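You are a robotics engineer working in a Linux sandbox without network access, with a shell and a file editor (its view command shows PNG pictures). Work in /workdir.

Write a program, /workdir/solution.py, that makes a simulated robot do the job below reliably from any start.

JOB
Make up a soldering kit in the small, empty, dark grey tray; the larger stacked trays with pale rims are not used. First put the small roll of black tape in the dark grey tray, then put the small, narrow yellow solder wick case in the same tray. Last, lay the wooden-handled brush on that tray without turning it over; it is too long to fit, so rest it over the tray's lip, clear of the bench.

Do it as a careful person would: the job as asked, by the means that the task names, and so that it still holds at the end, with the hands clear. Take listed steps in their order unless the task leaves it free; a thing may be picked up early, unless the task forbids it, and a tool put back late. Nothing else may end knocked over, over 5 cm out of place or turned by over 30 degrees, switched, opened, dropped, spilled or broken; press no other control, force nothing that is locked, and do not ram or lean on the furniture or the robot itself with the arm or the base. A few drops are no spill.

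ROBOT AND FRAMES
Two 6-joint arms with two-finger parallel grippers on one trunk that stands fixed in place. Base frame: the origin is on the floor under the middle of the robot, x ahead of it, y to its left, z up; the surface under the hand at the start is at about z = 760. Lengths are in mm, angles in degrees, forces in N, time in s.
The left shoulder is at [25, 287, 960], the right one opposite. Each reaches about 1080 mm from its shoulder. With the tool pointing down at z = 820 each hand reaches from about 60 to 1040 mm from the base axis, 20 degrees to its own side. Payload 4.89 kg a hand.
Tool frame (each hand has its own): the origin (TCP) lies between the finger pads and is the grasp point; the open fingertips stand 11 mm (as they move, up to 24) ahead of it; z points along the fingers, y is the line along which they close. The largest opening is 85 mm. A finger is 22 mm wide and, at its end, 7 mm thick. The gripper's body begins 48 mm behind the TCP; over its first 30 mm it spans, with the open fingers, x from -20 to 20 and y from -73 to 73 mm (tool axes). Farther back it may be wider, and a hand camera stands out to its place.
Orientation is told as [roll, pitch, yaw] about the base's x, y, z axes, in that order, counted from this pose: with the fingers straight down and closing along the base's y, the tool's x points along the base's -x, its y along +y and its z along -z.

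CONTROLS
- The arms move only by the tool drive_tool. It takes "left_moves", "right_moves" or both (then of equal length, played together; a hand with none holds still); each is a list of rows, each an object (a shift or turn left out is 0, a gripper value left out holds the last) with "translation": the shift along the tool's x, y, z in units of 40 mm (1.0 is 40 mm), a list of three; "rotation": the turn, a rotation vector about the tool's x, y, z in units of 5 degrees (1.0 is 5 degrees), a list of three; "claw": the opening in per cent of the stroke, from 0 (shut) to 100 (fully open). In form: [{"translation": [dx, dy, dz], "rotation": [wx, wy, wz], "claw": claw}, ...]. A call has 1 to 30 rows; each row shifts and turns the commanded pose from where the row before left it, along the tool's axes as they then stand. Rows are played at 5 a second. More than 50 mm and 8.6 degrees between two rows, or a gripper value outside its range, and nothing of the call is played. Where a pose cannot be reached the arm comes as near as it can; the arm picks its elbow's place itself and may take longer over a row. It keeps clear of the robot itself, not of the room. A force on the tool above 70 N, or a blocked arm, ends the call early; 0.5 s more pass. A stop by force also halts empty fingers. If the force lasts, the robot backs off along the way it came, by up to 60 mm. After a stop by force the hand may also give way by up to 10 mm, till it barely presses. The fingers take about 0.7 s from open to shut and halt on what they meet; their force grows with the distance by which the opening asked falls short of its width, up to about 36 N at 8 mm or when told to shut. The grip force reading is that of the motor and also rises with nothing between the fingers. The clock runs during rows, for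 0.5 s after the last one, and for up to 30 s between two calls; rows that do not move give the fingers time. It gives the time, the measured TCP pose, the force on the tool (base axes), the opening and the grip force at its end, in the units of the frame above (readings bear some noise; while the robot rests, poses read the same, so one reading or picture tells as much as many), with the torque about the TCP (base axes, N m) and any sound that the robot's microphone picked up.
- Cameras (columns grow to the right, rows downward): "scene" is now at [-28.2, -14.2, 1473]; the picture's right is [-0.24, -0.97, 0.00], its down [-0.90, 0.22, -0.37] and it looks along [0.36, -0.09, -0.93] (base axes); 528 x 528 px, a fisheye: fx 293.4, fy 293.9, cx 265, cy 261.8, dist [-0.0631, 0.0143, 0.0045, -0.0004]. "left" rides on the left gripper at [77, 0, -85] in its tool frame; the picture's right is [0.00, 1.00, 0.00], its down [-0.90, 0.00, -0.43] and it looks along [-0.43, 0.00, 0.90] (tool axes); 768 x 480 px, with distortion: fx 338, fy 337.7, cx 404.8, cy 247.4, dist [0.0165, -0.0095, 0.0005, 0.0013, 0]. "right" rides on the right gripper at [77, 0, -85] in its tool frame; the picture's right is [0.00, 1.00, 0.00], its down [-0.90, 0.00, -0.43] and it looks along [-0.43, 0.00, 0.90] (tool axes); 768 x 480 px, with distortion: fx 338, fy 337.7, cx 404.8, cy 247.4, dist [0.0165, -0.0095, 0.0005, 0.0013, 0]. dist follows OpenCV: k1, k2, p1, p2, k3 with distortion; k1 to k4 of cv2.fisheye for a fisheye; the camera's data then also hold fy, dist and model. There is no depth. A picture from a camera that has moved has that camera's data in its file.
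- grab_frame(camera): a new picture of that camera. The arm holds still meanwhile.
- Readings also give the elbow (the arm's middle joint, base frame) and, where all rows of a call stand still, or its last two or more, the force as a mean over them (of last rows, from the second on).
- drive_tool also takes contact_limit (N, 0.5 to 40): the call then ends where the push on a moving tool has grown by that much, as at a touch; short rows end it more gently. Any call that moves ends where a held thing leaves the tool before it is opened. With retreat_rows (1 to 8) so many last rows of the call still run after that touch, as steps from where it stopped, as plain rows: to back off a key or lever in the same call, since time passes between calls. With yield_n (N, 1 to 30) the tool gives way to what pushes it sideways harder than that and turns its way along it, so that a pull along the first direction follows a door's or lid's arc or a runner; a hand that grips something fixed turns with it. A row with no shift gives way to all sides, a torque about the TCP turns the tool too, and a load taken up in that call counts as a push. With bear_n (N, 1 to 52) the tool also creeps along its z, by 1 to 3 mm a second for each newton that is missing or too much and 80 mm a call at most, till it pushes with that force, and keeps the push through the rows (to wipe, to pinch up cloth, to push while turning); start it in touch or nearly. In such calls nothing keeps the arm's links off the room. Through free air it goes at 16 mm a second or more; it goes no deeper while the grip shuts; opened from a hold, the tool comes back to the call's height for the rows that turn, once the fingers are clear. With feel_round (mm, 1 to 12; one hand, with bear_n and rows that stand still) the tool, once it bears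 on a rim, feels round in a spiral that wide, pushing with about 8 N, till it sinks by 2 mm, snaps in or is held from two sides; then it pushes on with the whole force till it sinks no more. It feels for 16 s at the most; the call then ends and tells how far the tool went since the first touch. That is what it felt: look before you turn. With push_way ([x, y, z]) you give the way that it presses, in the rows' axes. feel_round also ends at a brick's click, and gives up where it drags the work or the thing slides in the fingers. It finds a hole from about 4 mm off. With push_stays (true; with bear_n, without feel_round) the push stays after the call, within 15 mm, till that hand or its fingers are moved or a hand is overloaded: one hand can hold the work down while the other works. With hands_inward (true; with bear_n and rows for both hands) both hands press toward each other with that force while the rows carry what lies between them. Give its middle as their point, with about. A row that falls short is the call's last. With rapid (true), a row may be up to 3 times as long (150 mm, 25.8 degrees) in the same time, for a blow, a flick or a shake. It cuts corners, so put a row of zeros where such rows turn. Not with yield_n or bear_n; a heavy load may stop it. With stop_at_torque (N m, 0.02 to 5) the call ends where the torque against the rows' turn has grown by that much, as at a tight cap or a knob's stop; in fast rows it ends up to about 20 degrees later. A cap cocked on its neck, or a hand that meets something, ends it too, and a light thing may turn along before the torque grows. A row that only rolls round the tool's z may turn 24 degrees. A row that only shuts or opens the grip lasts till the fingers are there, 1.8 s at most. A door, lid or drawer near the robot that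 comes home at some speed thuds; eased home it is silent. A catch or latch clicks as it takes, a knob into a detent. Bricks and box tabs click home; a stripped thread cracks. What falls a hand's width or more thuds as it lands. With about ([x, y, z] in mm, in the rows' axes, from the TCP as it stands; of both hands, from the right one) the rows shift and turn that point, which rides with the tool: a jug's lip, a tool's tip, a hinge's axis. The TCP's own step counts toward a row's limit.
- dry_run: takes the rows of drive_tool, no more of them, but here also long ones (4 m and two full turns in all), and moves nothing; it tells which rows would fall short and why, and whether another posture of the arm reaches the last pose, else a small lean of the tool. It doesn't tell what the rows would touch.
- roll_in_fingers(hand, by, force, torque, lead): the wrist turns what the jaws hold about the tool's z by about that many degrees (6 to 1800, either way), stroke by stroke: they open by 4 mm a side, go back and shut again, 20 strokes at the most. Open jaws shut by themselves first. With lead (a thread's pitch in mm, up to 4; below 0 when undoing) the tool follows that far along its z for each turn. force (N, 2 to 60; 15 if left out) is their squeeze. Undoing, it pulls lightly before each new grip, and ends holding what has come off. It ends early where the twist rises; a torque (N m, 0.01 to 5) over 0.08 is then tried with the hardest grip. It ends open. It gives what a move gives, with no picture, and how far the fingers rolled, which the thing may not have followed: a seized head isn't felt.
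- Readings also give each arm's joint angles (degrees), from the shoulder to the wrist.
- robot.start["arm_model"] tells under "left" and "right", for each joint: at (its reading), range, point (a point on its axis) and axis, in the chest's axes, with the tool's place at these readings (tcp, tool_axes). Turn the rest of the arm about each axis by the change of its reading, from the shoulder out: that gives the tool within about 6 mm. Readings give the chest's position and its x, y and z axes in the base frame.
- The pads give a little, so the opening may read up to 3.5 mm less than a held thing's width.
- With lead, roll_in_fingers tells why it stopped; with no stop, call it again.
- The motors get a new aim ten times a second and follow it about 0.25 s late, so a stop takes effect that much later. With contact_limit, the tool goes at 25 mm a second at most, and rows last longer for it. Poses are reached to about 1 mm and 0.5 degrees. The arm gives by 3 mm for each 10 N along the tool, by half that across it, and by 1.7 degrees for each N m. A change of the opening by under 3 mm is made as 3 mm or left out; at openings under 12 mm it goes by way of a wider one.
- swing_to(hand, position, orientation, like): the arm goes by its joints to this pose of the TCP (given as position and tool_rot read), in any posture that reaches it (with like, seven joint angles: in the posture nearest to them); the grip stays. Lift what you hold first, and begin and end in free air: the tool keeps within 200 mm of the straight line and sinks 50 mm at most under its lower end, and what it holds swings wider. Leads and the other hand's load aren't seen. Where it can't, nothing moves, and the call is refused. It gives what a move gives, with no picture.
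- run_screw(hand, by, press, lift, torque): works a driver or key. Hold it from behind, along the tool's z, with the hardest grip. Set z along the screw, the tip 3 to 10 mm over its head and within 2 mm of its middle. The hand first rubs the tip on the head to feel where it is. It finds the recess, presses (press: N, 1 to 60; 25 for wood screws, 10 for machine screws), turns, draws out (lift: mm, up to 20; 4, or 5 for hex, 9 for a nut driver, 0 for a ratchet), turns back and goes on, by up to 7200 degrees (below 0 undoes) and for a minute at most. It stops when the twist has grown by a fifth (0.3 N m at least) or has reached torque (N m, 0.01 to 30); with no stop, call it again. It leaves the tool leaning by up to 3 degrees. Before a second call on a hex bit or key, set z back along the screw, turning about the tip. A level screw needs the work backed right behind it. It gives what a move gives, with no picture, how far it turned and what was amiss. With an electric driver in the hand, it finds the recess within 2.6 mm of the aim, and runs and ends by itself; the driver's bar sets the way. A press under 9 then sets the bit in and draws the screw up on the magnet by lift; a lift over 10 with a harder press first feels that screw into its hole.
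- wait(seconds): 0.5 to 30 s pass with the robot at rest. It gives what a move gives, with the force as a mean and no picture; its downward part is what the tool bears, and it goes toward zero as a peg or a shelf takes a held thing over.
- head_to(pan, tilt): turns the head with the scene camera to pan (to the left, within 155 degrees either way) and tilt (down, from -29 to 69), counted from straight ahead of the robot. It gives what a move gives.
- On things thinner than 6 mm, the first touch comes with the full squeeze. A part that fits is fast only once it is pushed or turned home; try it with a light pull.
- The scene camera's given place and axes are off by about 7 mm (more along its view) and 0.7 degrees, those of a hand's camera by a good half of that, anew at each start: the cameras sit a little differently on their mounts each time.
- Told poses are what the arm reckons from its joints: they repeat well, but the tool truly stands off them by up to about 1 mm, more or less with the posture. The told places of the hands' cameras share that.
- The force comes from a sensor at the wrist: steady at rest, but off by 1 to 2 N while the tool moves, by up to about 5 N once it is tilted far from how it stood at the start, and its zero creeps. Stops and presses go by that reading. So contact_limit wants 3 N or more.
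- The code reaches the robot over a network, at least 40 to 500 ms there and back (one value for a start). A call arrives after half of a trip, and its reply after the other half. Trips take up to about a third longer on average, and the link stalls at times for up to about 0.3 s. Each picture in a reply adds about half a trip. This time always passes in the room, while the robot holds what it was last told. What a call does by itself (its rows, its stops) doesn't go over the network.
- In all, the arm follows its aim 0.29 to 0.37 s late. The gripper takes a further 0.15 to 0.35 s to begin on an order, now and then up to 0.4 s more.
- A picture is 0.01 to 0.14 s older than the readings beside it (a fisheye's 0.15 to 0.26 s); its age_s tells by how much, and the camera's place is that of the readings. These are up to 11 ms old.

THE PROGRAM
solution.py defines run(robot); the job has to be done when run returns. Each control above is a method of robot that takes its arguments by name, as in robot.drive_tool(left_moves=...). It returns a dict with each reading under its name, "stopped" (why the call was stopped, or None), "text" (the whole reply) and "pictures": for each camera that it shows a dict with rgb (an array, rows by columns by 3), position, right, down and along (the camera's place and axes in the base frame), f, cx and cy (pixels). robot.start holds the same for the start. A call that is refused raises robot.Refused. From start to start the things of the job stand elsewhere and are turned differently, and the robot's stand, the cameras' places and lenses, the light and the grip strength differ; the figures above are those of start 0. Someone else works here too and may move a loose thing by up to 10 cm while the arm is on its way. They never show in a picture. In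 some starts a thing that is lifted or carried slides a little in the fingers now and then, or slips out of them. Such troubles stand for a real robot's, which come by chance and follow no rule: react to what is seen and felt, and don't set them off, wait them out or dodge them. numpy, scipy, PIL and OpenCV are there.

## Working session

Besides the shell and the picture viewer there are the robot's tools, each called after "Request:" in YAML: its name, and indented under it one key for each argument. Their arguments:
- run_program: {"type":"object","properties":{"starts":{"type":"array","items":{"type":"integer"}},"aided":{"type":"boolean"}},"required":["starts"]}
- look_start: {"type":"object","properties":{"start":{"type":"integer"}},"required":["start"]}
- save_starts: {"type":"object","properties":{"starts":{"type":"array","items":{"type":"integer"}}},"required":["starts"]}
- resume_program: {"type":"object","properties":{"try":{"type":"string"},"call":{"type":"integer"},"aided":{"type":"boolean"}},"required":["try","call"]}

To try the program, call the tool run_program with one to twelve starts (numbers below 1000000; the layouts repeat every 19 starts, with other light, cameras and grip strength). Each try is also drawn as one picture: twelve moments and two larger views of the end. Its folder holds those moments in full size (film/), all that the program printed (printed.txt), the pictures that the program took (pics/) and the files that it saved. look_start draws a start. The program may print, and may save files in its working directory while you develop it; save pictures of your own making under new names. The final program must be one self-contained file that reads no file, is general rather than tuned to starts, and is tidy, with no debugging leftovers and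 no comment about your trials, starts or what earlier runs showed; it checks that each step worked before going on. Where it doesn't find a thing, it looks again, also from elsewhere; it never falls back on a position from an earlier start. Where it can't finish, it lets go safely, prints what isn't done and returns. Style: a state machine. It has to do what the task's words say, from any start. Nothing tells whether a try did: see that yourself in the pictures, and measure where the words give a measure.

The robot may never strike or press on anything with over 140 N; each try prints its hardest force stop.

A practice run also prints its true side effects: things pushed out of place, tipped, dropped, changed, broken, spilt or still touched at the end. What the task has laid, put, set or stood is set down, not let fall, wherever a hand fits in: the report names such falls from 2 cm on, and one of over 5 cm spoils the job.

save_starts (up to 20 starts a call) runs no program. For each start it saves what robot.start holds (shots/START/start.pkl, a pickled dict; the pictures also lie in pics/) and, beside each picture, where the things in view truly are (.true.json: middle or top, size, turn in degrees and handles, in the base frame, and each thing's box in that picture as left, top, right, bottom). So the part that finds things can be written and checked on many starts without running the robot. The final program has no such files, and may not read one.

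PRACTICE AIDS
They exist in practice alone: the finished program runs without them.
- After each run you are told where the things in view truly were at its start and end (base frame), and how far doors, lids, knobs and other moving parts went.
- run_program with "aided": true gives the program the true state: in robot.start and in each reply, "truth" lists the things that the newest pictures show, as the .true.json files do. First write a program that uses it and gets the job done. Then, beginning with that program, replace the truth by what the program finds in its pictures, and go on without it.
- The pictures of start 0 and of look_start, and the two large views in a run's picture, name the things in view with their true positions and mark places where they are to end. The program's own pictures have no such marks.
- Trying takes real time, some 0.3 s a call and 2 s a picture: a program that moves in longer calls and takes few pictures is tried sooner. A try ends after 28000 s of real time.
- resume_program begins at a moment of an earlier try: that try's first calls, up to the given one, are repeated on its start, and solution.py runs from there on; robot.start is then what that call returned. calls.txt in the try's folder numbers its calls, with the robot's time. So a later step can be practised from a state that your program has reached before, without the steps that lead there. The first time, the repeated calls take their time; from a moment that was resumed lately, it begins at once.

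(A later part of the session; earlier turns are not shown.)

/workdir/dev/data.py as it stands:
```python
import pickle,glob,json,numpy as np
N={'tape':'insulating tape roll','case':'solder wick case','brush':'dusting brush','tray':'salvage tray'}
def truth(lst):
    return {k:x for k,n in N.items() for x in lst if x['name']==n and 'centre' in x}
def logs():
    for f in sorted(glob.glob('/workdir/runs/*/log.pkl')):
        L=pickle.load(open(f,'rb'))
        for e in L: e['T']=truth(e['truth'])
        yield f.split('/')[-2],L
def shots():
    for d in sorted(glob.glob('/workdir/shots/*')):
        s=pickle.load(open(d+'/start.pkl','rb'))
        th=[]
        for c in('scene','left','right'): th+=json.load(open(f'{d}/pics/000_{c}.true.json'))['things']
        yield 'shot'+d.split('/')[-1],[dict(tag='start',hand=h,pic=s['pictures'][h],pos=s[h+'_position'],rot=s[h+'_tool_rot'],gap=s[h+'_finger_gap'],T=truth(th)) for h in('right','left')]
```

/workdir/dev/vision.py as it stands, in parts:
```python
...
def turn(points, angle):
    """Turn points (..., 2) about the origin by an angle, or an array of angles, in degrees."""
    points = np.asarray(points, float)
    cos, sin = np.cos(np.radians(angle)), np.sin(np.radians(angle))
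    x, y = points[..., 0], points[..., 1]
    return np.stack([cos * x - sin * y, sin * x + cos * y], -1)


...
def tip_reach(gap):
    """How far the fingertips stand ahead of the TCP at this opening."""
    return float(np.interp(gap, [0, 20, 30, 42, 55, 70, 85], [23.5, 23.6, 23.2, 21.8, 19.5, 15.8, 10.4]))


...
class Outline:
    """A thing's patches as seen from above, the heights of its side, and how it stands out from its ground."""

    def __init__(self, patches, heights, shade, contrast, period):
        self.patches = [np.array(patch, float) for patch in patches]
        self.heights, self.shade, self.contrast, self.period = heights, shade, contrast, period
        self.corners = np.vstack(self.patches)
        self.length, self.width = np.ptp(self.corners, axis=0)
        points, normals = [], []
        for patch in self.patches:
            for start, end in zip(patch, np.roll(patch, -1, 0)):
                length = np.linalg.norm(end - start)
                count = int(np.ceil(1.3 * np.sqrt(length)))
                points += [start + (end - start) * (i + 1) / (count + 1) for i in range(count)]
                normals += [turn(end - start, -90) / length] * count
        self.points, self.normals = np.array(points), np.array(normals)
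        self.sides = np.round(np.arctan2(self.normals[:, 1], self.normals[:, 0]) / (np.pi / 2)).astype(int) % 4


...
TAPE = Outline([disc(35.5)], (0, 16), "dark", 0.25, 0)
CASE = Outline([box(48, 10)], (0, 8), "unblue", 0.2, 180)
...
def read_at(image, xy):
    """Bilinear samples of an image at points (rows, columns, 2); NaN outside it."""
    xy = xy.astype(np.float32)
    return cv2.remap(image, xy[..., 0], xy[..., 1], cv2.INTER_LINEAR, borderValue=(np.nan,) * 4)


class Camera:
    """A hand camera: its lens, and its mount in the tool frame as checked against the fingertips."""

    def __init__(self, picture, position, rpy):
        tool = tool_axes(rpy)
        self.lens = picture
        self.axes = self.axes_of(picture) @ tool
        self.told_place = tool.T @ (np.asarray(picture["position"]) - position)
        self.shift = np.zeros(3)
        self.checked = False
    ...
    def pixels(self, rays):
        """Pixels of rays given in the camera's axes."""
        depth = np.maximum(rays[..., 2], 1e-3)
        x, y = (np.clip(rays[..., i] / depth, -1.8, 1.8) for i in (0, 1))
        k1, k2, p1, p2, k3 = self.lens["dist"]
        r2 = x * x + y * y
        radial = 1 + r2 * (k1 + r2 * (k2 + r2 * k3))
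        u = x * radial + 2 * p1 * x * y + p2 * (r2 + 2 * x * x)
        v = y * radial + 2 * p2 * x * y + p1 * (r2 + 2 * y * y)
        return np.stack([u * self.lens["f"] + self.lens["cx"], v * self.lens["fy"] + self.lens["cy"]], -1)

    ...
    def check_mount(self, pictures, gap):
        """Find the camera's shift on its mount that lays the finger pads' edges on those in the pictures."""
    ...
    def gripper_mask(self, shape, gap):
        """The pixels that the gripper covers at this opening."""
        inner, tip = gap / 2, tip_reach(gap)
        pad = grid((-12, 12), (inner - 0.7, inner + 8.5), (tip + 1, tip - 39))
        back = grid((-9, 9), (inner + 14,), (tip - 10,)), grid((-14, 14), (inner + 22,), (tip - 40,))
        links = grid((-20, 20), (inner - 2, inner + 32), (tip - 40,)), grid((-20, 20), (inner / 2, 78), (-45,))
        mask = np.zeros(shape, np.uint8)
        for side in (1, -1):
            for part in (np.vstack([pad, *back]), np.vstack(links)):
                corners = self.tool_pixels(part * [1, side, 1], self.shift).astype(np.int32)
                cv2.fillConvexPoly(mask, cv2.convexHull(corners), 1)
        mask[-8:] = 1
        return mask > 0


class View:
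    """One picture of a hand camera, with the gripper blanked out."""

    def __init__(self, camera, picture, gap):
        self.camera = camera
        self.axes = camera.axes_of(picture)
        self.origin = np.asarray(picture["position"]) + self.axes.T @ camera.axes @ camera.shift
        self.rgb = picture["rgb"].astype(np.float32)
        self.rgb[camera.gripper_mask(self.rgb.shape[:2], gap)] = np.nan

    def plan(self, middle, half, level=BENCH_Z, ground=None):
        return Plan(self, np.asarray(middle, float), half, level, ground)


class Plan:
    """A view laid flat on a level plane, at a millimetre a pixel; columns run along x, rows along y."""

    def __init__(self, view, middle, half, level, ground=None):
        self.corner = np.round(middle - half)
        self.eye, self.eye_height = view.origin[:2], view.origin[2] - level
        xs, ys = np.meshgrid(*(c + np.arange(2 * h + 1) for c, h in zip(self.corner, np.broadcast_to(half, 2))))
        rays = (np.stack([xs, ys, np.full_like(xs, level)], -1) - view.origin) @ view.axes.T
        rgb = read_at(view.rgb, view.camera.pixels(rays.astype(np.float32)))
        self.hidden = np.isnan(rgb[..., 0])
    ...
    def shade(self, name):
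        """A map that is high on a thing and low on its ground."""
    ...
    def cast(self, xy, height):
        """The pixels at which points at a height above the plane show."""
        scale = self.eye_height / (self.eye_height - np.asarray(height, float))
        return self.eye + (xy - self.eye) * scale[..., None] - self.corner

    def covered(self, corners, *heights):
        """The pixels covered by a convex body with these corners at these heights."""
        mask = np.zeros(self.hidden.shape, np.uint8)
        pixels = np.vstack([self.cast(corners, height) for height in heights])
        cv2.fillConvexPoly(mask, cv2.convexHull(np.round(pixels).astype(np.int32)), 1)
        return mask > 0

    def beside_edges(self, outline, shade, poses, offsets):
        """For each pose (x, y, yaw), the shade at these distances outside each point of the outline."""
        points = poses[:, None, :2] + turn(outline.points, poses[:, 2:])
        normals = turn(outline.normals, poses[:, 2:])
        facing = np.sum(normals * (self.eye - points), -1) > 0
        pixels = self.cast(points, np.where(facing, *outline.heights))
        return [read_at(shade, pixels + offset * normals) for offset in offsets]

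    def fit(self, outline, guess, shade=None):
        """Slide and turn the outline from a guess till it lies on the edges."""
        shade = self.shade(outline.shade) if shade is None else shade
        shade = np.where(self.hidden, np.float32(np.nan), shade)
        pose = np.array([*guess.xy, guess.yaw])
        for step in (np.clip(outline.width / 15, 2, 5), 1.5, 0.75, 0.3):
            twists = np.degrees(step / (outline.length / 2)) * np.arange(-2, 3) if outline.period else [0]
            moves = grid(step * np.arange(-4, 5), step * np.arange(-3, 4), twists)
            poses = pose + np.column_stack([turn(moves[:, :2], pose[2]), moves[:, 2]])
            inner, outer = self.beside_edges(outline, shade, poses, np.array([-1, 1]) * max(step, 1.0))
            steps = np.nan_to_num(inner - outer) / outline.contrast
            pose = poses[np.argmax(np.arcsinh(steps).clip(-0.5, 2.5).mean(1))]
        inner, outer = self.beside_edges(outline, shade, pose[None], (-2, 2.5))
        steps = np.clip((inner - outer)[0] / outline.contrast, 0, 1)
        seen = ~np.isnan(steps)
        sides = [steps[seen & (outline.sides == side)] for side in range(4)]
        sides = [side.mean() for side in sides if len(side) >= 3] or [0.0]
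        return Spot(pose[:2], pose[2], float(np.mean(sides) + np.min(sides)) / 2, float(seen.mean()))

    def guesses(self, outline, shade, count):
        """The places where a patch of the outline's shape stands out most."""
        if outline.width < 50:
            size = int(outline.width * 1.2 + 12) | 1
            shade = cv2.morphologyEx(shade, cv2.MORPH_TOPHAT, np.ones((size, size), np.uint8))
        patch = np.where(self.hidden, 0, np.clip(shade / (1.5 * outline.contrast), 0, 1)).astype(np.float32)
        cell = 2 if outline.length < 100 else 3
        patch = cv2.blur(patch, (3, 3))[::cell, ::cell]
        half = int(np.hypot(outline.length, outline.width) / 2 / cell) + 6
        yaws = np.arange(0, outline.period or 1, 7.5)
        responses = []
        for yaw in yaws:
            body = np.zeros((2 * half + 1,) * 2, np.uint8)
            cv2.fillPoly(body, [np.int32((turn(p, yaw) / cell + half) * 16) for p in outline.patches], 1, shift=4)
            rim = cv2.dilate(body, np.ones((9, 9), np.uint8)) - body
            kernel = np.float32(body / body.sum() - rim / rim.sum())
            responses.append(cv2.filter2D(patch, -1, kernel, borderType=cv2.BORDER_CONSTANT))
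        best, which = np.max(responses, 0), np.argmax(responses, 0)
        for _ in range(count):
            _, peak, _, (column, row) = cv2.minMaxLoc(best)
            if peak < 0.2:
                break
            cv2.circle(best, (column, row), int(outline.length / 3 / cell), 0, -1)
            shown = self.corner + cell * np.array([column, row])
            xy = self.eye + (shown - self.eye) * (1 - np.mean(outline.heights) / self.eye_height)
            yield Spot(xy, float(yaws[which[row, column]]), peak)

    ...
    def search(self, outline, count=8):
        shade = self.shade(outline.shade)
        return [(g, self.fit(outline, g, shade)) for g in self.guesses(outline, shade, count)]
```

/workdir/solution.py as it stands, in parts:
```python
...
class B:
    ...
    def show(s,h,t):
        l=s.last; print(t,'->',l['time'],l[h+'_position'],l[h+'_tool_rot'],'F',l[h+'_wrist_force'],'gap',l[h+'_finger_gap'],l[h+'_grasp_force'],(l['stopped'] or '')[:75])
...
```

View /workdir/dev/z.png

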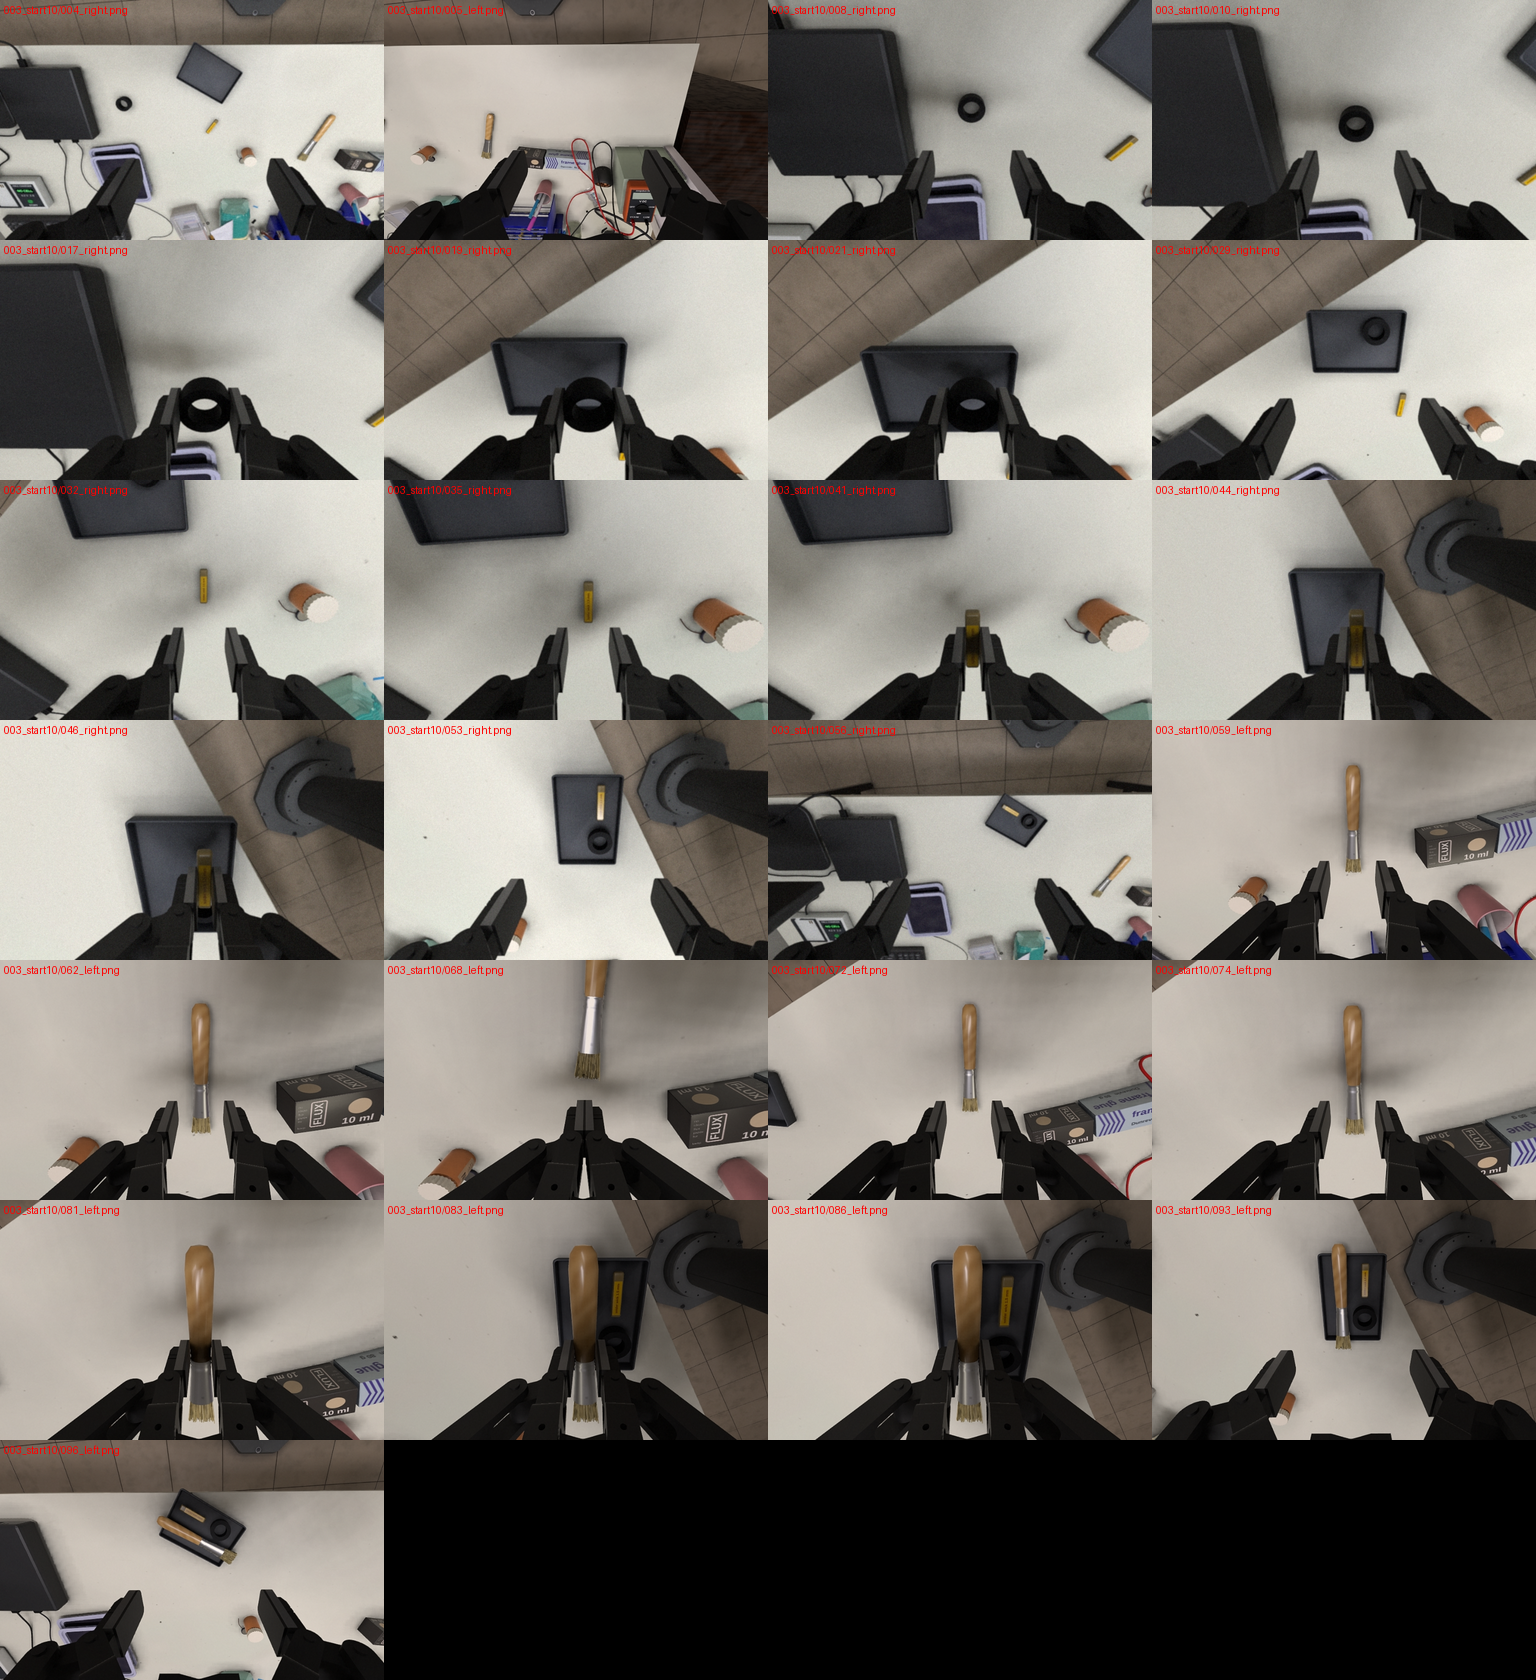

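```bash
cd /workdir/dev; cat > dbg.py <<'E'
import sys; sys.path.insert(0,'/workdir/dev')
from data import *
from vision import *
D=dict(itertools.chain(logs(),shots()))
ims=[]
for name,i,k,o in(('003_start6',2,'tape',TAPE),('003_start8',2,'tape',TAPE),('shot5',0,'tape',TAPE),('shot10',0,'case',CASE)):
    L=D[name]; e=L[i]; E=[x for x in L if x['hand']==e['hand']]
    cam=Camera(E[0]['pic'],E[0]['pos'],E[0]['rot']); op=[x for x in E if x['gap']>84]; cam.check_mount([x['pic'] for x in op],op[0]['gap'])
    V=View(cam,e['pic'],e['gap'])
    P=V.plan((560,e['pos'][1]),(280,420)) if e['tag'] in('survey','start') else V.plan(e['pos'][:2],170)
    print(name,e['T'][k]['centre'],[(g.xy.round(),round(g.match,2),round(f.match,2)) for g,f in P.search(o,14)])
    sh=P.shade(o.shade); size=int(o.width*1.2+12)|1
    th=cv2.morphologyEx(sh,cv2.MORPH_TOPHAT,np.ones((size,size),np.uint8))
    a=np.clip(np.exp(P.log)*180,0,255).astype(np.uint8); b=np.clip(th/(1.5*o.contrast)*255,0,255).astype(np.uint8)
    ims.append(cv2.resize(np.vstack([a[...,::-1],cv2.cvtColor(b,cv2.COLOR_GRAY2BGR)]),(340,760)))
cv2.imwrite('z.png',np.hstack(ims))
E
python dbg.py
```

```text
003_start6 [525.0, -298.0, 768.0] [(array([ 422., -181.]), 0.58, 0.22), (array([ 493., -144.]), 0.53, 0.3), (array([ 609., -142.]), 0.46, 0.27), (array([ 551., -186.]), 0.45, 0.14), (array([ 551., -202.]), 0.45, 0.17), (array([ 617., -427.]), 0.44, 0.19), (array([ 484., -146.]), 0.43, 0.23), (array([ 503., -142.]), 0.42, 0.33), (array([ 412., -183.]), 0.41, 0.22), (array([ 530., -294.]), 0.4, 1.0), (array([ 619., -144.]), 0.37, 0.57), (array([ 599., -144.]), 0.34, 0.49), (array([ 432., -179.]), 0.34, 0.23), (array([ 628., -140.]), 0.33, 0.52)]
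003_start8 [556.0, -188.0, 768.0] [(array([447., -40.]), 0.55, 0.23), (array([ 657., -142.]), 0.49, 0.36), (array([ 682., -136.]), 0.48, 0.57), (array([622., -65.]), 0.48, 0.18), (array([632., -67.]), 0.46, 0.17), (array([ 451., -130.]), 0.45, 0.32), (array([449., -61.]), 0.42, 0.15), (array([447., -51.]), 0.42, 0.14), (array([ 563., -188.]), 0.42, 1.0), (array([ 667., -140.]), 0.41, 0.35), (array([449., -72.]), 0.41, 0.14), (array([449., -84.]), 0.39, 0.14), (array([451., -94.]), 0.37, 0.14), (array([ 692., -134.]), 0.37, 0.51)]
shot5 [596.0, -296.0, 768.0] [(array([ 641., -559.]), 0.54, 0.28), (array([ 667., -678.]), 0.52, 0.25), (array([653.,   1.]), 0.52, 0.29), (array([ 818., -427.]), 0.47, 0.41), (array([ 501., -555.]), 0.47, 0.28), (array([ 754., -516.]), 0.44, 0.21), (array([ 503., -594.]), 0.43, 0.19), (array([ 632., -557.]), 0.42, 0.27), (array([ 739., -125.]), 0.42, 0.75), (array([ 602., -294.]), 0.42, 1.0), (array([ 674., -620.]), 0.42, 0.24), (array([ 538., -610.]), 0.42, 0.15), (array([645.,  -6.]), 0.41, 0.28), (array([ 752., -507.]), 0.41, 0.18)]
shot10 [577.0, -276.0, 764.0] [(array([  518., -1015.]), 0.78, 0.43), (array([ 429., -608.]), 0.75, 0.39), (array([ 638., -513.]), 0.73, 0.25), (array([ 642., -545.]), 0.72, 0.32), (array([  668., -1013.]), 0.72, 1.0), (array([ 640., -529.]), 0.72, 0.25), (array([  597., -1015.]), 0.72, 0.17), (array([ 427., -344.]), 0.71, 0.31), (array([ 429., -626.]), 0.7, 0.45), (array([ 668., -952.]), 0.69, 0.69), (array([ 644., -561.]), 0.68, 0.37), (array([ 646., -577.]), 0.68, 0.34), (array([ 435., -897.]), 0.67, 0.46), (array([ 399., -328.]), 0.66, 0.71)]
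```

View /workdir/dev/z.png

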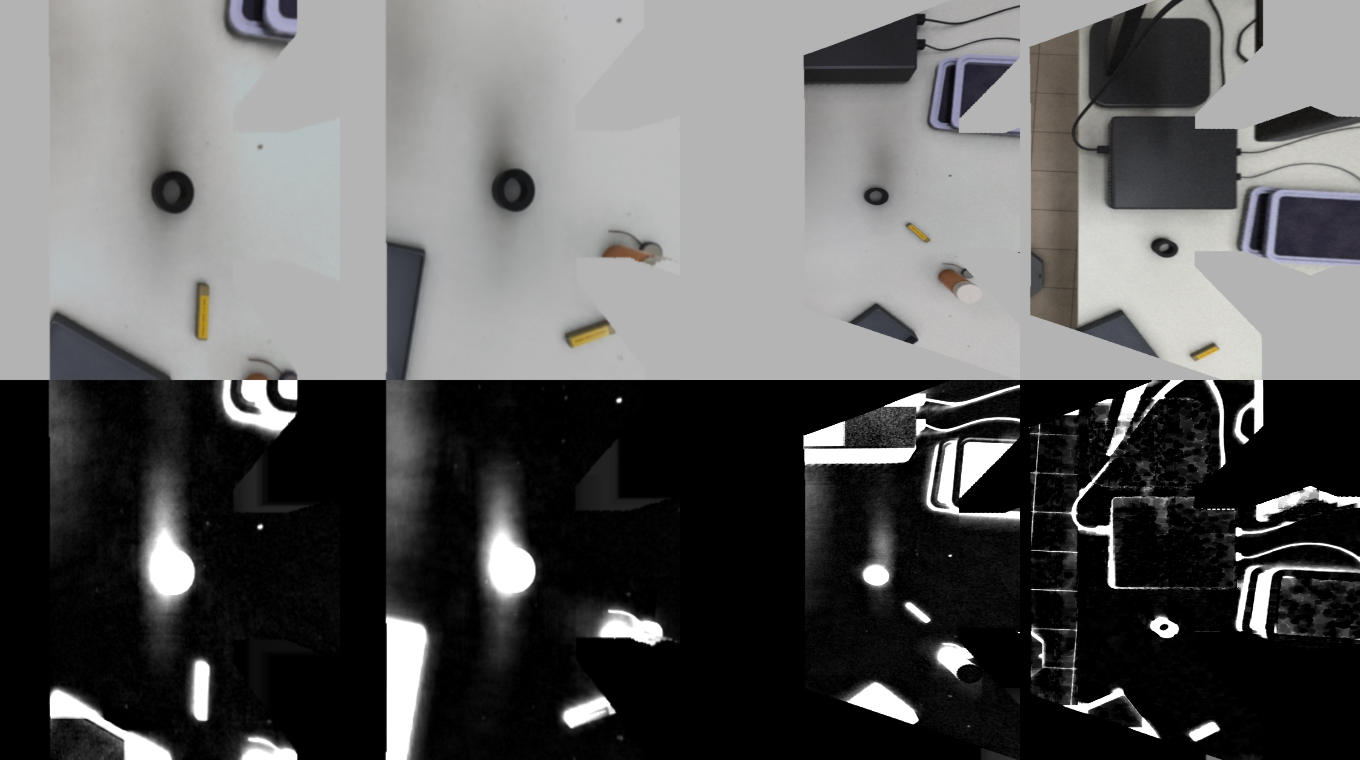

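```bash
cd /workdir/dev; python - <<'E'
import pickle,json,glob
for i in range(19):
    d=f'/workdir/shots/{i}'
    s=pickle.load(open(d+'/start.pkl','rb'))
    th={}
    for c in('scene','left','right'):
        for t in json.load(open(f'{d}/pics/000_{c}.true.json'))['things']: th[t['name']]=t
    g=lambda n:[int(v) for v in th[n]['centre'][:2]]+[int(th[n]['yaw'])] if n in th and 'centre' in th[n] else None
    print(i,'L',[int(v) for v in s['left_position']],'R',[int(v) for v in s['right_position']],'tape',g('insulating tape roll'),'case',g('solder wick case'),'brush',g('dusting brush'),'tray',g('salvage tray'))
    if i==10:
        for n,t in th.items():
            if 'mon' in n or 'screen' in n or 'comput' in n: print('   ',{k:v for k,v in t.items() if k!='box'})
print([ (j['at'],j['range']) for j in s['arm_model']['right']['joints']] if 'joints' in s['arm_model']['right'] else s['arm_model']['right'].keys())
print(s['pictures']['right'].keys())
E
head -5 ../runs/003_start10/calls.txt | cut -c1-200; ls ../runs/003_start10
```

```text
0 L [607, 136, 998] R [513, -383, 1031] tape [611, -197, -156] case [529, -350, -68] brush [528, 337, 47] tray [505, -97, -114]
1 L [703, 263, 996] R [678, -428, 972] tape [417, -286, -167] case [374, -162, 111] brush [461, 189, -152] tray [395, -18, -6]
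2 L [550, 101, 1044] R [655, -368, 1030] tape [397, -403, 64] case [514, -250, 19] brush [465, 204, 49] tray [430, -30, -174]
3 L [645, 45, 960] R [480, -348, 1051] tape [461, -475, -64] case [460, -315, -114] brush [458, 85, 143] tray [528, -91, 65]
4 L [563, 218, 1053] R [618, -359, 1001] tape [413, -426, 150] case [430, -333, -166] brush [523, 411, 92] tray [550, 6, 135]
5 L [540, 147, 1041] R [618, -311, 973] tape [596, -296, 68] case [663, -218, 49] brush [532, 208, -59] tray [582, 10, -44]
6 L [553, 87, 1013] R [529, -409, 1026] tape [525, -298, -112] case [556, -194, -87] brush [513, 44, 55] tray [450, -123, -154]
7 L [598, 44, 1010] R [554, -550, 1037] tape [495, -497, -32] case [612, -112, 87] brush [576, 380, 115] tray [546, -289, 140]
8 L [671, 199, 1026] R [577, -328, 1055] tape [556, -188, 121] case [633, -62, -17] brush [518, 275, 49] tray [416, -80, 101]
9 L [547, 232, 991] R [521, -204, 1035] tape [435, 8, -69] case [580, -293, -179] brush [497, 297, 98] tray [625, 63, 18]
10 L [561, -5, 1024] R [433, -621, 992] tape [510, -501, -177] case [577, -276, 146] brush [616, 17, -19] tray [439, -286, -120]
    {'name': 'mini computer', 'centre': [510.0, -682.0, 779.0], 'size': [194.0, 216.0, 38.0], 'yaw': 90.0, 'tilt': 0, 'foot_top_z': [760.0, 798.0]}
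    {'name': 'monitor', 'centre': [485.0, -890.0, 974.0], 'size': [440.0, 190.0, 427.0], 'yaw': 90.0, 'tilt': 0, 'foot_top_z': [760.0, 1187.0], 'handles': [[423.0, -890.0, 858.0]]}
11 L [644, 79, 996] R [655, -456, 982] tape [605, -237, 112] case [618, -143, 98] brush [397, 112, -96] tray [485, -172, 39]
12 L [549, 112, 1048] R [567, -381, 979] tape [507, -356, -140] case [495, -268, 88] brush [507, 164, 38] tray [585, -127, 168]
13 L [614, 87, 970] R [598, -443, 1060] tape [445, -289, 54] case [467, -420, -5] brush [409, 251, -68] tray [474, -8, -39]
14 L [518, 214, 1020] R [617, -332, 973] tape [576, -33, -90] case [491, -347, -31] brush [510, 238, -132] tray [400, -18, -59]
15 L [644, 225, 974] R [617, -298, 989] tape [446, -308, -69] case [517, -183, -55] brush [554, 416, -174] tray [525, -10, 160]
16 L [629, 375, 1016] R [658, -305, 1050] tape [586, -379, 160] case [410, -277, 139] brush [393, 447, 98] tray [445, 111, -155]
17 L [549, 109, 958] R [632, -348, 1012] tape [520, -221, -85] case [366, -258, -110] brush [438, 165, 28] tray [518, -81, 173]
18 L [628, 226, 1014] R [690, -406, 1034] tape [494, -181, -31] case [566, -358, -82] brush [404, -61, -101] tray [502, 93, -7]
dict_keys(['at', 'range', 'point', 'axis', 'slides', 'tcp', 'tool_axes'])
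dict_keys(['position', 'right', 'down', 'along', 'f', 'cx', 'cy', 'fy', 'dist', 'model', 'age_s', 'rgb'])
1 2.6 s drive_tool
2 5.2 s drive_tool
3 5.2 s grab_frame
4 5.4 s grab_frame
5 6.4 s drive_tool
calls.txt
film
film.png
log.pkl
pics
printed.txt
solution.py
```

```bash
cd /workdir/dev; cp vision.py vision_old.py; cat > kit.py <<'E'
"""Make up the soldering kit: the tape, then the wick case, go in the dark tray; the brush is laid across its lip.

Things are found by fitting their outlines to the hand cameras' pictures, laid flat on the bench.
A state machine then takes, carries and sets down one thing after the other, and checks every step.
"""
import itertools
from collections import Counter
from dataclasses import dataclass, replace
from enum import Enum, auto

import cv2
import numpy as np
from scipy.spatial.transform import Rotation

BENCH_Z = 760.0
TRAY_FLOOR_Z = BENCH_Z + 4
TRAY_LIP_Z = BENCH_Z + 16
HOVER_Z = BENCH_Z + 150
WORK_AREA = ((540, 0), (290, 640))        # middle and half size of the part of the bench that is searched
LOOKOUTS = ((450, -300, 1100), (450, 300, 1100), (500, -20, 1100), (560, -330, 1020), (520, 250, 1020),
            (380, -150, 1020), (380, 150, 1020), (600, -80, 1020), (400, -420, 1020), (420, 430, 1020))
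PARKING = {"left": (280, 480, 1100), "right": (280, -480, 1100)}

FULL_GAP = 85.0
FINGERS_DOWN = np.diag([-1.0, 1.0, -1.0])
CARRY_CLEARANCE = 58.0                    # over the low clutter at the back of the bench
MOST_TRIES = 8                            # for each thing


# ---------------------------------------------------------------- geometry

def wrap(angle, period=360.0):
    return (angle + period / 2) % period - period / 2


def turn(points, angle):
    """Turn points (..., 2) about the origin by an angle, or an array of angles, in degrees."""
    points = np.asarray(points, float)
    cos, sin = np.cos(np.radians(angle)), np.sin(np.radians(angle))
    x, y = points[..., 0], points[..., 1]
    return np.stack([cos * x - sin * y, sin * x + cos * y], -1)


def bearing(xy):
    """The hand's yaw at which its camera, over this place, is on the robot's side."""
    return float(np.degrees(np.arctan2(xy[1], xy[0])))


def handy_yaw(xy, yaw):
    """Of the two yaws along a line, the one nearer to the bearing."""
    return bearing(xy) + wrap(yaw - bearing(xy), 180)


def tool_axes(rpy):
    return Rotation.from_euler("xyz", rpy, degrees=True).as_matrix() @ FINGERS_DOWN


def tip_reach(gap):
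    """How far the fingertips stand ahead of the TCP at this opening."""
    return float(np.interp(gap, [0, 20, 30, 42, 55, 70, 85], [23.5, 23.6, 23.2, 21.8, 19.5, 15.8, 10.4]))


def grid(*axes):
    return np.array(list(itertools.product(*axes)), float)


def box(length, width):
    return np.array([[1, -1], [1, 1], [-1, 1], [-1, -1]]) * [length / 2, width / 2]


def disc(diameter):
    return turn([diameter / 2, 0], np.arange(0, 360, 22.5))


def mirrored(*profile):
    return [(x, -y) for x, y in profile] + list(reversed(profile))


@dataclass(frozen=True)
class Spot:
    """A place and a heading, the level it lies on, and how well a picture bears them out."""
    xy: np.ndarray
    yaw: float
    level: float = BENCH_Z
    match: float = 0.0
    seen: float = 0.0

    def to_base(self, local):
        return self.xy + turn(local, self.yaw)

    def to_local(self, xy):
        return turn(np.asarray(xy) - self.xy, -self.yaw)

    def distance(self, other):
        return float(np.linalg.norm(self.xy - other.xy))


# ------------------------------------------------------------------ things

class Outline:
    """A thing's patches as seen from above, the heights of its side, and how it stands out from its ground."""

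    def __init__(self, patches, heights, period, shade, contrast, match, dark=-9.0, yellow=(-9.0, 9.0), bare=0.0):
        self.patches = [np.array(patch, float) for patch in patches]
        self.heights, self.period, self.shade, self.contrast = heights, period, shade, contrast
        self.match, self.dark, self.yellow, self.bare = match, dark, yellow, bare
        self.corners = np.vstack(self.patches)
        self.length, self.width = np.ptp(self.corners, axis=0)
        points, normals = [], []
        for patch in self.patches:
            for start, end in zip(patch, np.roll(patch, -1, 0)):
                length = np.linalg.norm(end - start)
                count = int(np.ceil(1.3 * np.sqrt(length)))
                points += [start + (end - start) * (i + 1) / (count + 1) for i in range(count)]
                normals += [turn(end - start, -90) / length] * count
        self.points, self.normals = np.array(points), np.array(normals)
        self.sides = np.round(np.arctan2(self.normals[:, 1], self.normals[:, 0]) / (np.pi / 2)).astype(int) % 4


@dataclass(frozen=True)
class Thing:
    """Something that goes into the kit."""
    name: str
    height: float
    width: float                          # between the fingers
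    on_bench: Outline
    on_tray: Outline
    rest_z: float                         # of its underside, once it is in place


TRAY = Outline([box(130, 90)], (0, 16), 180, "dark", 0.5, match=0.55, dark=0.8, yellow=(-0.4, 0.15), bare=0.4)
TRAY_INSIDE = box(122, 82)
WOOD_AND_BRISTLES = [mirrored((-77, 3.5), (-70, 8.3), (-60, 9), (7, 7.3)), mirrored((54, 9.5), (76, 11.5))]

TAPE = Thing("the tape", 16, 35.5,
             Outline([disc(35.5)], (0, 16), 0, "dark", 0.6, match=0.75, dark=1.0, yellow=(-0.25, 0.25), bare=0.45),
             Outline([disc(35.5)], (0, 16), 0, "dark", 0.25, match=0.6, dark=0.2), TRAY_FLOOR_Z)
CASE = Thing("the solder wick case", 8, 10.3,
             Outline([box(48, 10)], (0, 8), 180, "unblue", 0.2, match=0.7, yellow=(0.08, 9), bare=0.45),
             Outline([box(46, 9)], (8, 8), 180, "red", 0.25, match=0.75, yellow=(0.12, 9)), TRAY_FLOOR_Z)
BRUSH = Thing("the brush", 12, 18.0,
              Outline(WOOD_AND_BRISTLES, (6, 6), 360, "yellow", 0.15, match=0.65, yellow=(0.25, 9), bare=0.45),
              Outline(WOOD_AND_BRISTLES, (6, 6), 360, "yellow", 0.15, match=0.65, yellow=(0.2, 9)), TRAY_LIP_Z - 1)
KIT = (TAPE, CASE, BRUSH)


# ------------------------------------------------------------------ vision

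def read_at(image, xy):
    """Bilinear samples of an image at points (rows, columns, 2); NaN outside it."""
    xy = xy.astype(np.float32)
    return cv2.remap(image, xy[..., 0], xy[..., 1], cv2.INTER_LINEAR, borderValue=(np.nan,) * 4)


def round_brush(size):
    return cv2.getStructuringElement(cv2.MORPH_ELLIPSE, (size, size))


def best_of(spots):
    return max(spots, key=lambda spot: spot.match + 0.3 * spot.seen, default=None)


class Camera:
    """A hand camera: its lens, and its mount in the tool frame as checked against the fingertips."""

    def __init__(self, picture, position, rpy):
        tool = tool_axes(rpy)
        self.lens = picture
        self.axes = self.axes_of(picture) @ tool
        self.told_place = tool.T @ (np.asarray(picture["position"]) - position)
        self.shift = np.zeros(3)
        self.checked = False
        self.brightest = 0.0

    @staticmethod
    def axes_of(picture):
        return np.array([picture["right"], picture["down"], picture["along"]], float)

    def pixels(self, rays):
        """Pixels of rays given in the camera's axes."""
        depth = np.maximum(rays[..., 2], 1e-3)
        x, y = (np.clip(rays[..., i] / depth, -1.8, 1.8) for i in (0, 1))
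        k1, k2, p1, p2, k3 = self.lens["dist"]
        r2 = x * x + y * y
        radial = 1 + r2 * (k1 + r2 * (k2 + r2 * k3))
        u = x * radial + 2 * p1 * x * y + p2 * (r2 + 2 * x * x)
        v = y * radial + 2 * p2 * x * y + p1 * (r2 + 2 * y * y)
        return np.stack([u * self.lens["f"] + self.lens["cx"], v * self.lens["fy"] + self.lens["cy"]], -1)

    def tool_pixels(self, points, shift):
        return self.pixels((points - self.told_place - shift) @ self.axes.T)

    def check_mount(self, picture):
        """Find the camera's shift on its mount that lays the open pads' edges on those in the pictures so far."""
        grey = picture["rgb"].mean(2)
        self.brightest = np.maximum(self.brightest, grey / (np.percentile(grey, 75) + 1)).clip(0, 1)
        grey = cv2.GaussianBlur(self.brightest.astype(np.float32), (0, 0), 1.0)
        inner, tip = FULL_GAP / 2, tip_reach(FULL_GAP)
        edges = [((10.3, inner + 1, tip - 0.8), (10.3, inner + 6, tip - 0.8), (0.6, 0, 0.8)),
                 ((11, inner + 7.4, tip - 3), (11, inner + 7.4, tip - 10), (0, 1, 0)),
                 ((8, inner, tip), (-7, inner, tip), (0, -1, 0)),
                 ((-11, inner, tip - 4), (-11, inner, tip - 20), (0, -1, 0))]
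        points = np.concatenate([np.linspace(a, b, 8) * [1, side, 1] for side in (1, -1) for a, b, _ in edges])
        normals = np.repeat([np.multiply(n, [1, side, 1]) for side in (1, -1) for _, _, n in edges], 8, axis=0)
        shift = np.zeros(3)
        for step, count in ((1.0, 12), (0.5, 3), (0.2, 3)):
            span = step * np.arange(-count, count + 1)
            shifts = (shift + grid(span, span, span))[:, None]
            reach = max(step, 0.6) * normals
            steps = (read_at(grey, self.tool_pixels(points + reach, shifts))
                     - read_at(grey, self.tool_pixels(points - reach, shifts)))
            best = np.argmax(np.nan_to_num(steps).mean(1))
            shift = shifts[best, 0]
        if np.mean(steps[best] > 0.15) > 0.8:
            self.shift, self.checked = shift, True

    def gripper_mask(self, shape, gap):
        """The pixels that the gripper covers at this opening."""
        inner, tip = gap / 2, tip_reach(gap)
        pad = grid((-12, 12), (inner - 0.7, inner + 8.5), (tip + 1, tip - 39))
        back = grid((-9, 9), (inner + 14,), (tip - 10,)), grid((-14, 14), (inner + 22,), (tip - 40,))
        links = grid((-20, 20), (inner - 2, inner + 32), (tip - 40,)), grid((-20, 20), (inner / 2, 78), (-45,))
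        mask = np.zeros(shape, np.uint8)
        for side in (1, -1):
            for part in (np.vstack([pad, *back]), np.vstack(links)):
                corners = self.tool_pixels(part * [1, side, 1], self.shift).astype(np.int32)
                cv2.fillConvexPoly(mask, cv2.convexHull(corners), 1)
        mask[-8:] = 1
        return mask > 0


class View:
    """One picture of a hand camera, with the gripper blanked out."""

    def __init__(self, camera, picture, gap):
        self.camera = camera
        self.axes = camera.axes_of(picture)
        self.origin = np.asarray(picture["position"]) + self.axes.T @ camera.axes @ camera.shift
        self.rgb = picture["rgb"].astype(np.float32)
        self.rgb[camera.gripper_mask(self.rgb.shape[:2], gap)] = np.nan


class Plan:
    """A view laid flat on a level plane, at a millimetre a pixel; columns run along x, rows along y."""

    def __init__(self, view, middle, half, level=BENCH_Z, within=None):
        self.level, self.corner = level, np.round(np.subtract(middle, half))
        self.eye, self.eye_height = view.origin[:2], view.origin[2] - level
        xs, ys = np.meshgrid(*(c + np.arange(2 * h + 1) for c, h in zip(self.corner, np.broadcast_to(half, 2))))
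        rays = (np.stack([xs, ys, np.full_like(xs, level)], -1) - view.origin) @ view.axes.T
        rgb = read_at(view.rgb, view.camera.pixels(rays.astype(np.float32)))
        self.hidden = np.isnan(rgb[..., 0])
        if within is not None:
            self.hidden |= ~self.covered(within, 0)
        shown = rgb[~self.hidden][::7]
        ground = np.percentile(shown, 70, axis=0) if len(shown) else np.full(3, 128.0)
        rgb[self.hidden] = ground
        self.log = np.log((cv2.GaussianBlur(rgb, (0, 0), 0.6) + 8) / (ground + 8)).astype(np.float32)

    def shade(self, name):
        """A map that is high on a thing and low on its ground, and NaN where the view is hidden."""
        red, green, blue = cv2.split(self.log)
        if name == "dark":
            shade = -(red + green + blue) / 3
        elif name == "yellow":
            shade = (red + green) / 2 - blue
        elif name == "red":
            shade = red
        else:
            shade = cv2.morphologyEx(-blue, cv2.MORPH_CLOSE, round_brush(11))
        return np.where(self.hidden, np.float32(np.nan), shade)

    def cast(self, xy, height):
        """The pixels at which points at a height above the plane show."""
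        scale = self.eye_height / (self.eye_height - np.asarray(height, float))
        return self.eye + (xy - self.eye) * scale[..., None] - self.corner

    def covered(self, corners, *heights):
        """The pixels covered by a convex body with these corners at these heights."""
        mask = np.zeros(self.hidden.shape, np.uint8)
        pixels = np.vstack([self.cast(corners, height) for height in heights])
        cv2.fillConvexPoly(mask, cv2.convexHull(np.round(pixels).astype(np.int32)), 1)
        return mask > 0

    def hide(self, thing, spot, margin):
        """Blank out a thing that lies, or is held, at this spot."""
        bottom = spot.level - self.level
        body = self.covered(spot.to_base(thing.on_bench.corners), bottom, bottom + thing.height)
        self.hidden |= cv2.dilate(np.uint8(body), round_brush(2 * margin + 1)) > 0

    def beside_edges(self, outline, shade, poses, offsets):
        """For each pose (x, y, yaw), the shade at these distances outside each point of the outline."""
        points = poses[:, None, :2] + turn(outline.points, poses[:, 2:])
        normals = turn(outline.normals, poses[:, 2:])
        facing = np.sum(normals * (self.eye - points), -1) > 0
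        pixels = self.cast(points, np.where(facing, *outline.heights))
        return [read_at(shade, pixels + offset * normals) for offset in offsets]

    def fit(self, outline, guess, shade):
        """Slide and turn the outline from a guess till it lies on the edges."""
        pose = np.array([*guess.xy, guess.yaw])
        for step in (np.clip(outline.width / 15, 2, 5), 1.5, 0.75, 0.3):
            twists = np.degrees(step / (outline.length / 2)) * np.arange(-2, 3) if outline.period else [0]
            moves = grid(step * np.arange(-4, 5), step * np.arange(-3, 4), twists)
            poses = pose + np.column_stack([turn(moves[:, :2], pose[2]), moves[:, 2]])
            inner, outer = self.beside_edges(outline, shade, poses, np.array([-1, 1]) * max(step, 1.0))
            steps = np.nan_to_num(inner - outer) / outline.contrast
            pose = poses[np.argmax(np.arcsinh(steps).clip(-0.5, 2.5).mean(1))]
        inner, outer = self.beside_edges(outline, shade, pose[None], (-2, 2.5))
        steps = np.clip((inner - outer)[0] / outline.contrast, 0, 1)
        seen = ~np.isnan(steps)
        sides = [steps[seen & (outline.sides == side)] for side in range(4)]
        sides = [side.mean() for side in sides if len(side) >= 3] or [0.0]
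        return Spot(pose[:2], pose[2], self.level, float(np.mean(sides) + np.min(sides)) / 2, float(seen.mean()))

    def guesses(self, outline, shade, count=12):
        """The places where a patch of the outline's shape stands out most."""
        shade = np.nan_to_num(shade)
        if outline is TRAY:
            shade = cv2.morphologyEx(shade, cv2.MORPH_CLOSE, round_brush(25))
        else:
            size = int(outline.width * 1.2 + 12) | 1
            shade = cv2.morphologyEx(shade, cv2.MORPH_TOPHAT, np.ones((size, size), np.uint8))
        patch = np.where(self.hidden, 0, np.clip(shade / (2.2 * outline.contrast), 0, 1)).astype(np.float32)
        cell = 2 if outline.length < 100 else 3
        patch = cv2.blur(patch, (3, 3))[::cell, ::cell]
        half = int(np.hypot(outline.length, outline.width) / 2 / cell) + 6
        yaws = np.arange(0, outline.period or 1, 7.5)
        responses = []
        for yaw in yaws:
            body = np.zeros((2 * half + 1,) * 2, np.uint8)
            cv2.fillPoly(body, [np.int32((turn(p, yaw) / cell + half) * 16) for p in outline.patches], 1, shift=4)
            rim = cv2.dilate(body, np.ones((9, 9), np.uint8)) - body
            kernel = np.float32(body / body.sum() - 1.5 * rim / rim.sum())
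            responses.append(cv2.filter2D(patch, -1, kernel, borderType=cv2.BORDER_CONSTANT))
        best, which = np.max(responses, 0), np.argmax(responses, 0)
        for _ in range(count):
            _, peak, _, (column, row) = cv2.minMaxLoc(best)
            if peak < 0.1:
                break
            cv2.circle(best, (column, row), int(outline.length / 2.5 / cell), 0, -1)
            shown = self.corner + cell * np.array([column, row])
            xy = self.eye + (shown - self.eye) * (1 - np.mean(outline.heights) / self.eye_height)
            yield Spot(xy, float(yaws[which[row, column]]))

    def has_colours(self, outline, spot):
        """Whether the patch is as dark and as yellow as it should be, with bare ground around it."""
        pose = np.array([[*spot.xy, spot.yaw]])
        values = []
        for name in ("dark", "yellow"):
            inner, outer = (v[~np.isnan(v)] for v in self.beside_edges(outline, self.shade(name), pose, (-3, 7)))
            if not (len(inner) and len(outer)):
                return False
            values.append((np.median(inner) - np.median(outer), outer))
        (dark, outer_dark), (yellow, outer_yellow) = values
        bare = np.mean((np.abs(outer_dark) < 0.55) & (np.abs(outer_yellow) < 0.2))
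        return dark >= outline.dark and outline.yellow[0] <= yellow <= outline.yellow[1] and bare >= outline.bare

    def search(self, outline, hint=None, least_seen=0.85):
        """Every spot at which the outline and its colours are found."""
        shade = self.shade(outline.shade)
        guesses = [*self.guesses(outline, shade), *([hint] if hint else [])]
        spots = [self.fit(outline, guess, shade) for guess in guesses]
        return [spot for spot in spots
                if spot.match >= outline.match and spot.seen >= least_seen and self.has_colours(outline, spot)]

    def follow(self, outline, *guesses):
        """The outline near where it is expected, even if partly hidden or in shadow; None if it isn't there."""
        shade = self.shade(outline.shade)
        spots = [self.fit(outline, guess, shade) for guess in guesses]
        return best_of([spot for spot in spots if spot.match >= outline.match and spot.seen >= 0.3])

    def room(self):
        """Each pixel's distance from the nearest sharp edge, as of clutter on the bench."""
        log = cv2.GaussianBlur(self.log, (0, 0), 1.0)
        slope = np.hypot(cv2.Sobel(log, -1, 1, 0), cv2.Sobel(log, -1, 0, 1)).max(2) / 8
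        edges = (slope > 0.05) & (cv2.dilate(np.uint8(self.hidden), round_brush(5)) == 0)
        return cv2.distanceTransform(np.uint8(~edges), cv2.DIST_L2, 3).clip(0, 50)
E
cat > ev3.py <<'E'
import os; os.environ['OPENBLAS_NUM_THREADS']='1'
import sys,time; sys.path.insert(0,'/workdir/dev')
from data import *
from kit import *
import multiprocessing as mp
cv2.setNumThreads(1)
TH=dict(tape=TAPE,case=CASE,brush=BRUSH)
def work(a):
    name,L=a; rows=[]; cams={}
    for i,e in enumerate(L):
        h=e['hand']
        cam=cams.setdefault(h,Camera(e['pic'],e['pos'],e['rot']))
        if e['gap']>84 and not cam.checked: cam.check_mount(e['pic'])
        if e['tag'] in('lifted','carried','preplace','near'): continue
        V=View(cam,e['pic'],e['gap'])
        P0=Plan(V,*WORK_AREA) if e['tag'] in('survey','start') else Plan(V,e['pos'][:2],170)
        jobs=[('tray',TRAY,P0,768,.75),('tape',TAPE.on_bench,P0,768,.85),('case',CASE.on_bench,P0,764,.85),('brush',BRUSH.on_bench,P0,766,.85)]
        if e['tag'] in('check','final'):
            t=e['T']['tray']; tr=P0.follow(TRAY,Spot(np.array(t['centre'][:2]),t['yaw']))
            P1=Plan(V,tr.xy,90,764,tr.to_base(TRAY_INSIDE))
            jobs+=[('tape2',TAPE.on_tray,P1,772,.5),('case2',CASE.on_tray,P1,768,.6),('brush2',BRUSH.on_tray,Plan(V,tr.xy,140,775),781,.85)]
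        for k,o,P,z,ls in jobs:
            t=e['T'].get(k.strip('2')); S=P.search(o,least_seen=ls); f=best_of(S)
            there=t and t['centre'][2]==z
            if f:
                d=np.linalg.norm(f.xy-t['centre'][:2]) if t else 999
                ok=d<16 and (not o.period or abs(wrap(f.yaw-t['yaw'],o.period))<8)
                rows.append((k,'TP' if ok else 'FP',name,i,e['tag'],round(d,1),round(f.match,2),round(f.seen,2),f.xy.round()))
            elif there:
                f=P.fit(o,Spot(np.array(t['centre'][:2]),t['yaw']),P.shade(o.shade))
                if f.seen>.9: rows.append((k,'MISS',name,i,e['tag'],0,round(f.match,2),round(f.seen,2),P.has_colours(o,f)))
    return rows
if __name__=='__main__':
    t0=time.time()
    with mp.Pool(2) as p: rows=sum(p.imap(work,itertools.chain(logs(),shots())),[])
    print(time.time()-t0,sorted(Counter(r[:2] for r in rows).items()))
    for r in rows:
        if r[1]!='TP' or (r[5]>4 and r[4] not in('survey','start')): print(*r)
E
python ev3.py
```

```text
231.51562571525574 [(('brush', 'MISS'), 1), (('brush', 'TP'), 28), (('brush2', 'TP'), 16), (('case', 'FP'), 4), (('case', 'MISS'), 1), (('case', 'TP'), 41), (('case2', 'TP'), 24), (('tape', 'TP'), 34), (('tape2', 'MISS'), 6), (('tape2', 'TP'), 26), (('tray', 'MISS'), 6), (('tray', 'TP'), 55)]
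case FP 003_start10 23 check 108.3 0.74 1.0 [ 496. -238.]
tape2 MISS 003_start10 24 final 0 0.76 1.0 True
tray MISS 003_start12 1 survey 0 1.0 1.0 True
case FP 003_start12 23 check 112.5 0.76 1.0 [ 653. -171.]
brush2 TP 003_start12 24 final 4.5 0.98 1.0 [ 585. -145.]
tray MISS 003_start16 1 survey 0 0.86 1.0 True
tape TP 003_start16 2 hover 8.2 1.0 1.0 [ 593. -383.]
tray MISS 003_start19 1 survey 0 0.96 1.0 True
tape2 MISS 003_start19 23 check 0 1.0 1.0 True
case FP 003_start19 24 final 102.3 0.72 1.0 [555. -48.]
tape2 MISS 003_start19 24 final 0 0.74 1.0 True
tray MISS 003_start3 1 survey 0 1.0 1.0 True
tape2 MISS 003_start3 20 check 0 1.0 0.91 True
tape2 MISS 003_start3 21 final 0 1.0 1.0 True
brush MISS 003_start6 0 survey 0 0.53 1.0 True
case MISS 003_start6 1 survey 0 0.41 1.0 True
tape TP 003_start6 2 hover 7.4 1.0 1.0 [ 528. -291.]
case TP 003_start6 2 hover 9.5 1.0 1.0 [ 559. -185.]
tape2 MISS 003_start6 21 final 0 1.0 1.0 True
tape TP 003_start7 2 hover 5.0 1.0 1.0 [ 499. -494.]
tray MISS 003_start8 0 survey 0 0.74 1.0 True
tray MISS 003_start8 1 survey 0 0.77 1.0 True
tape TP 003_start8 2 hover 5.9 1.0 1.0 [ 561. -185.]
case FP 003_start8 20 check 111.8 0.7 1.0 [ 405. -157.]
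```

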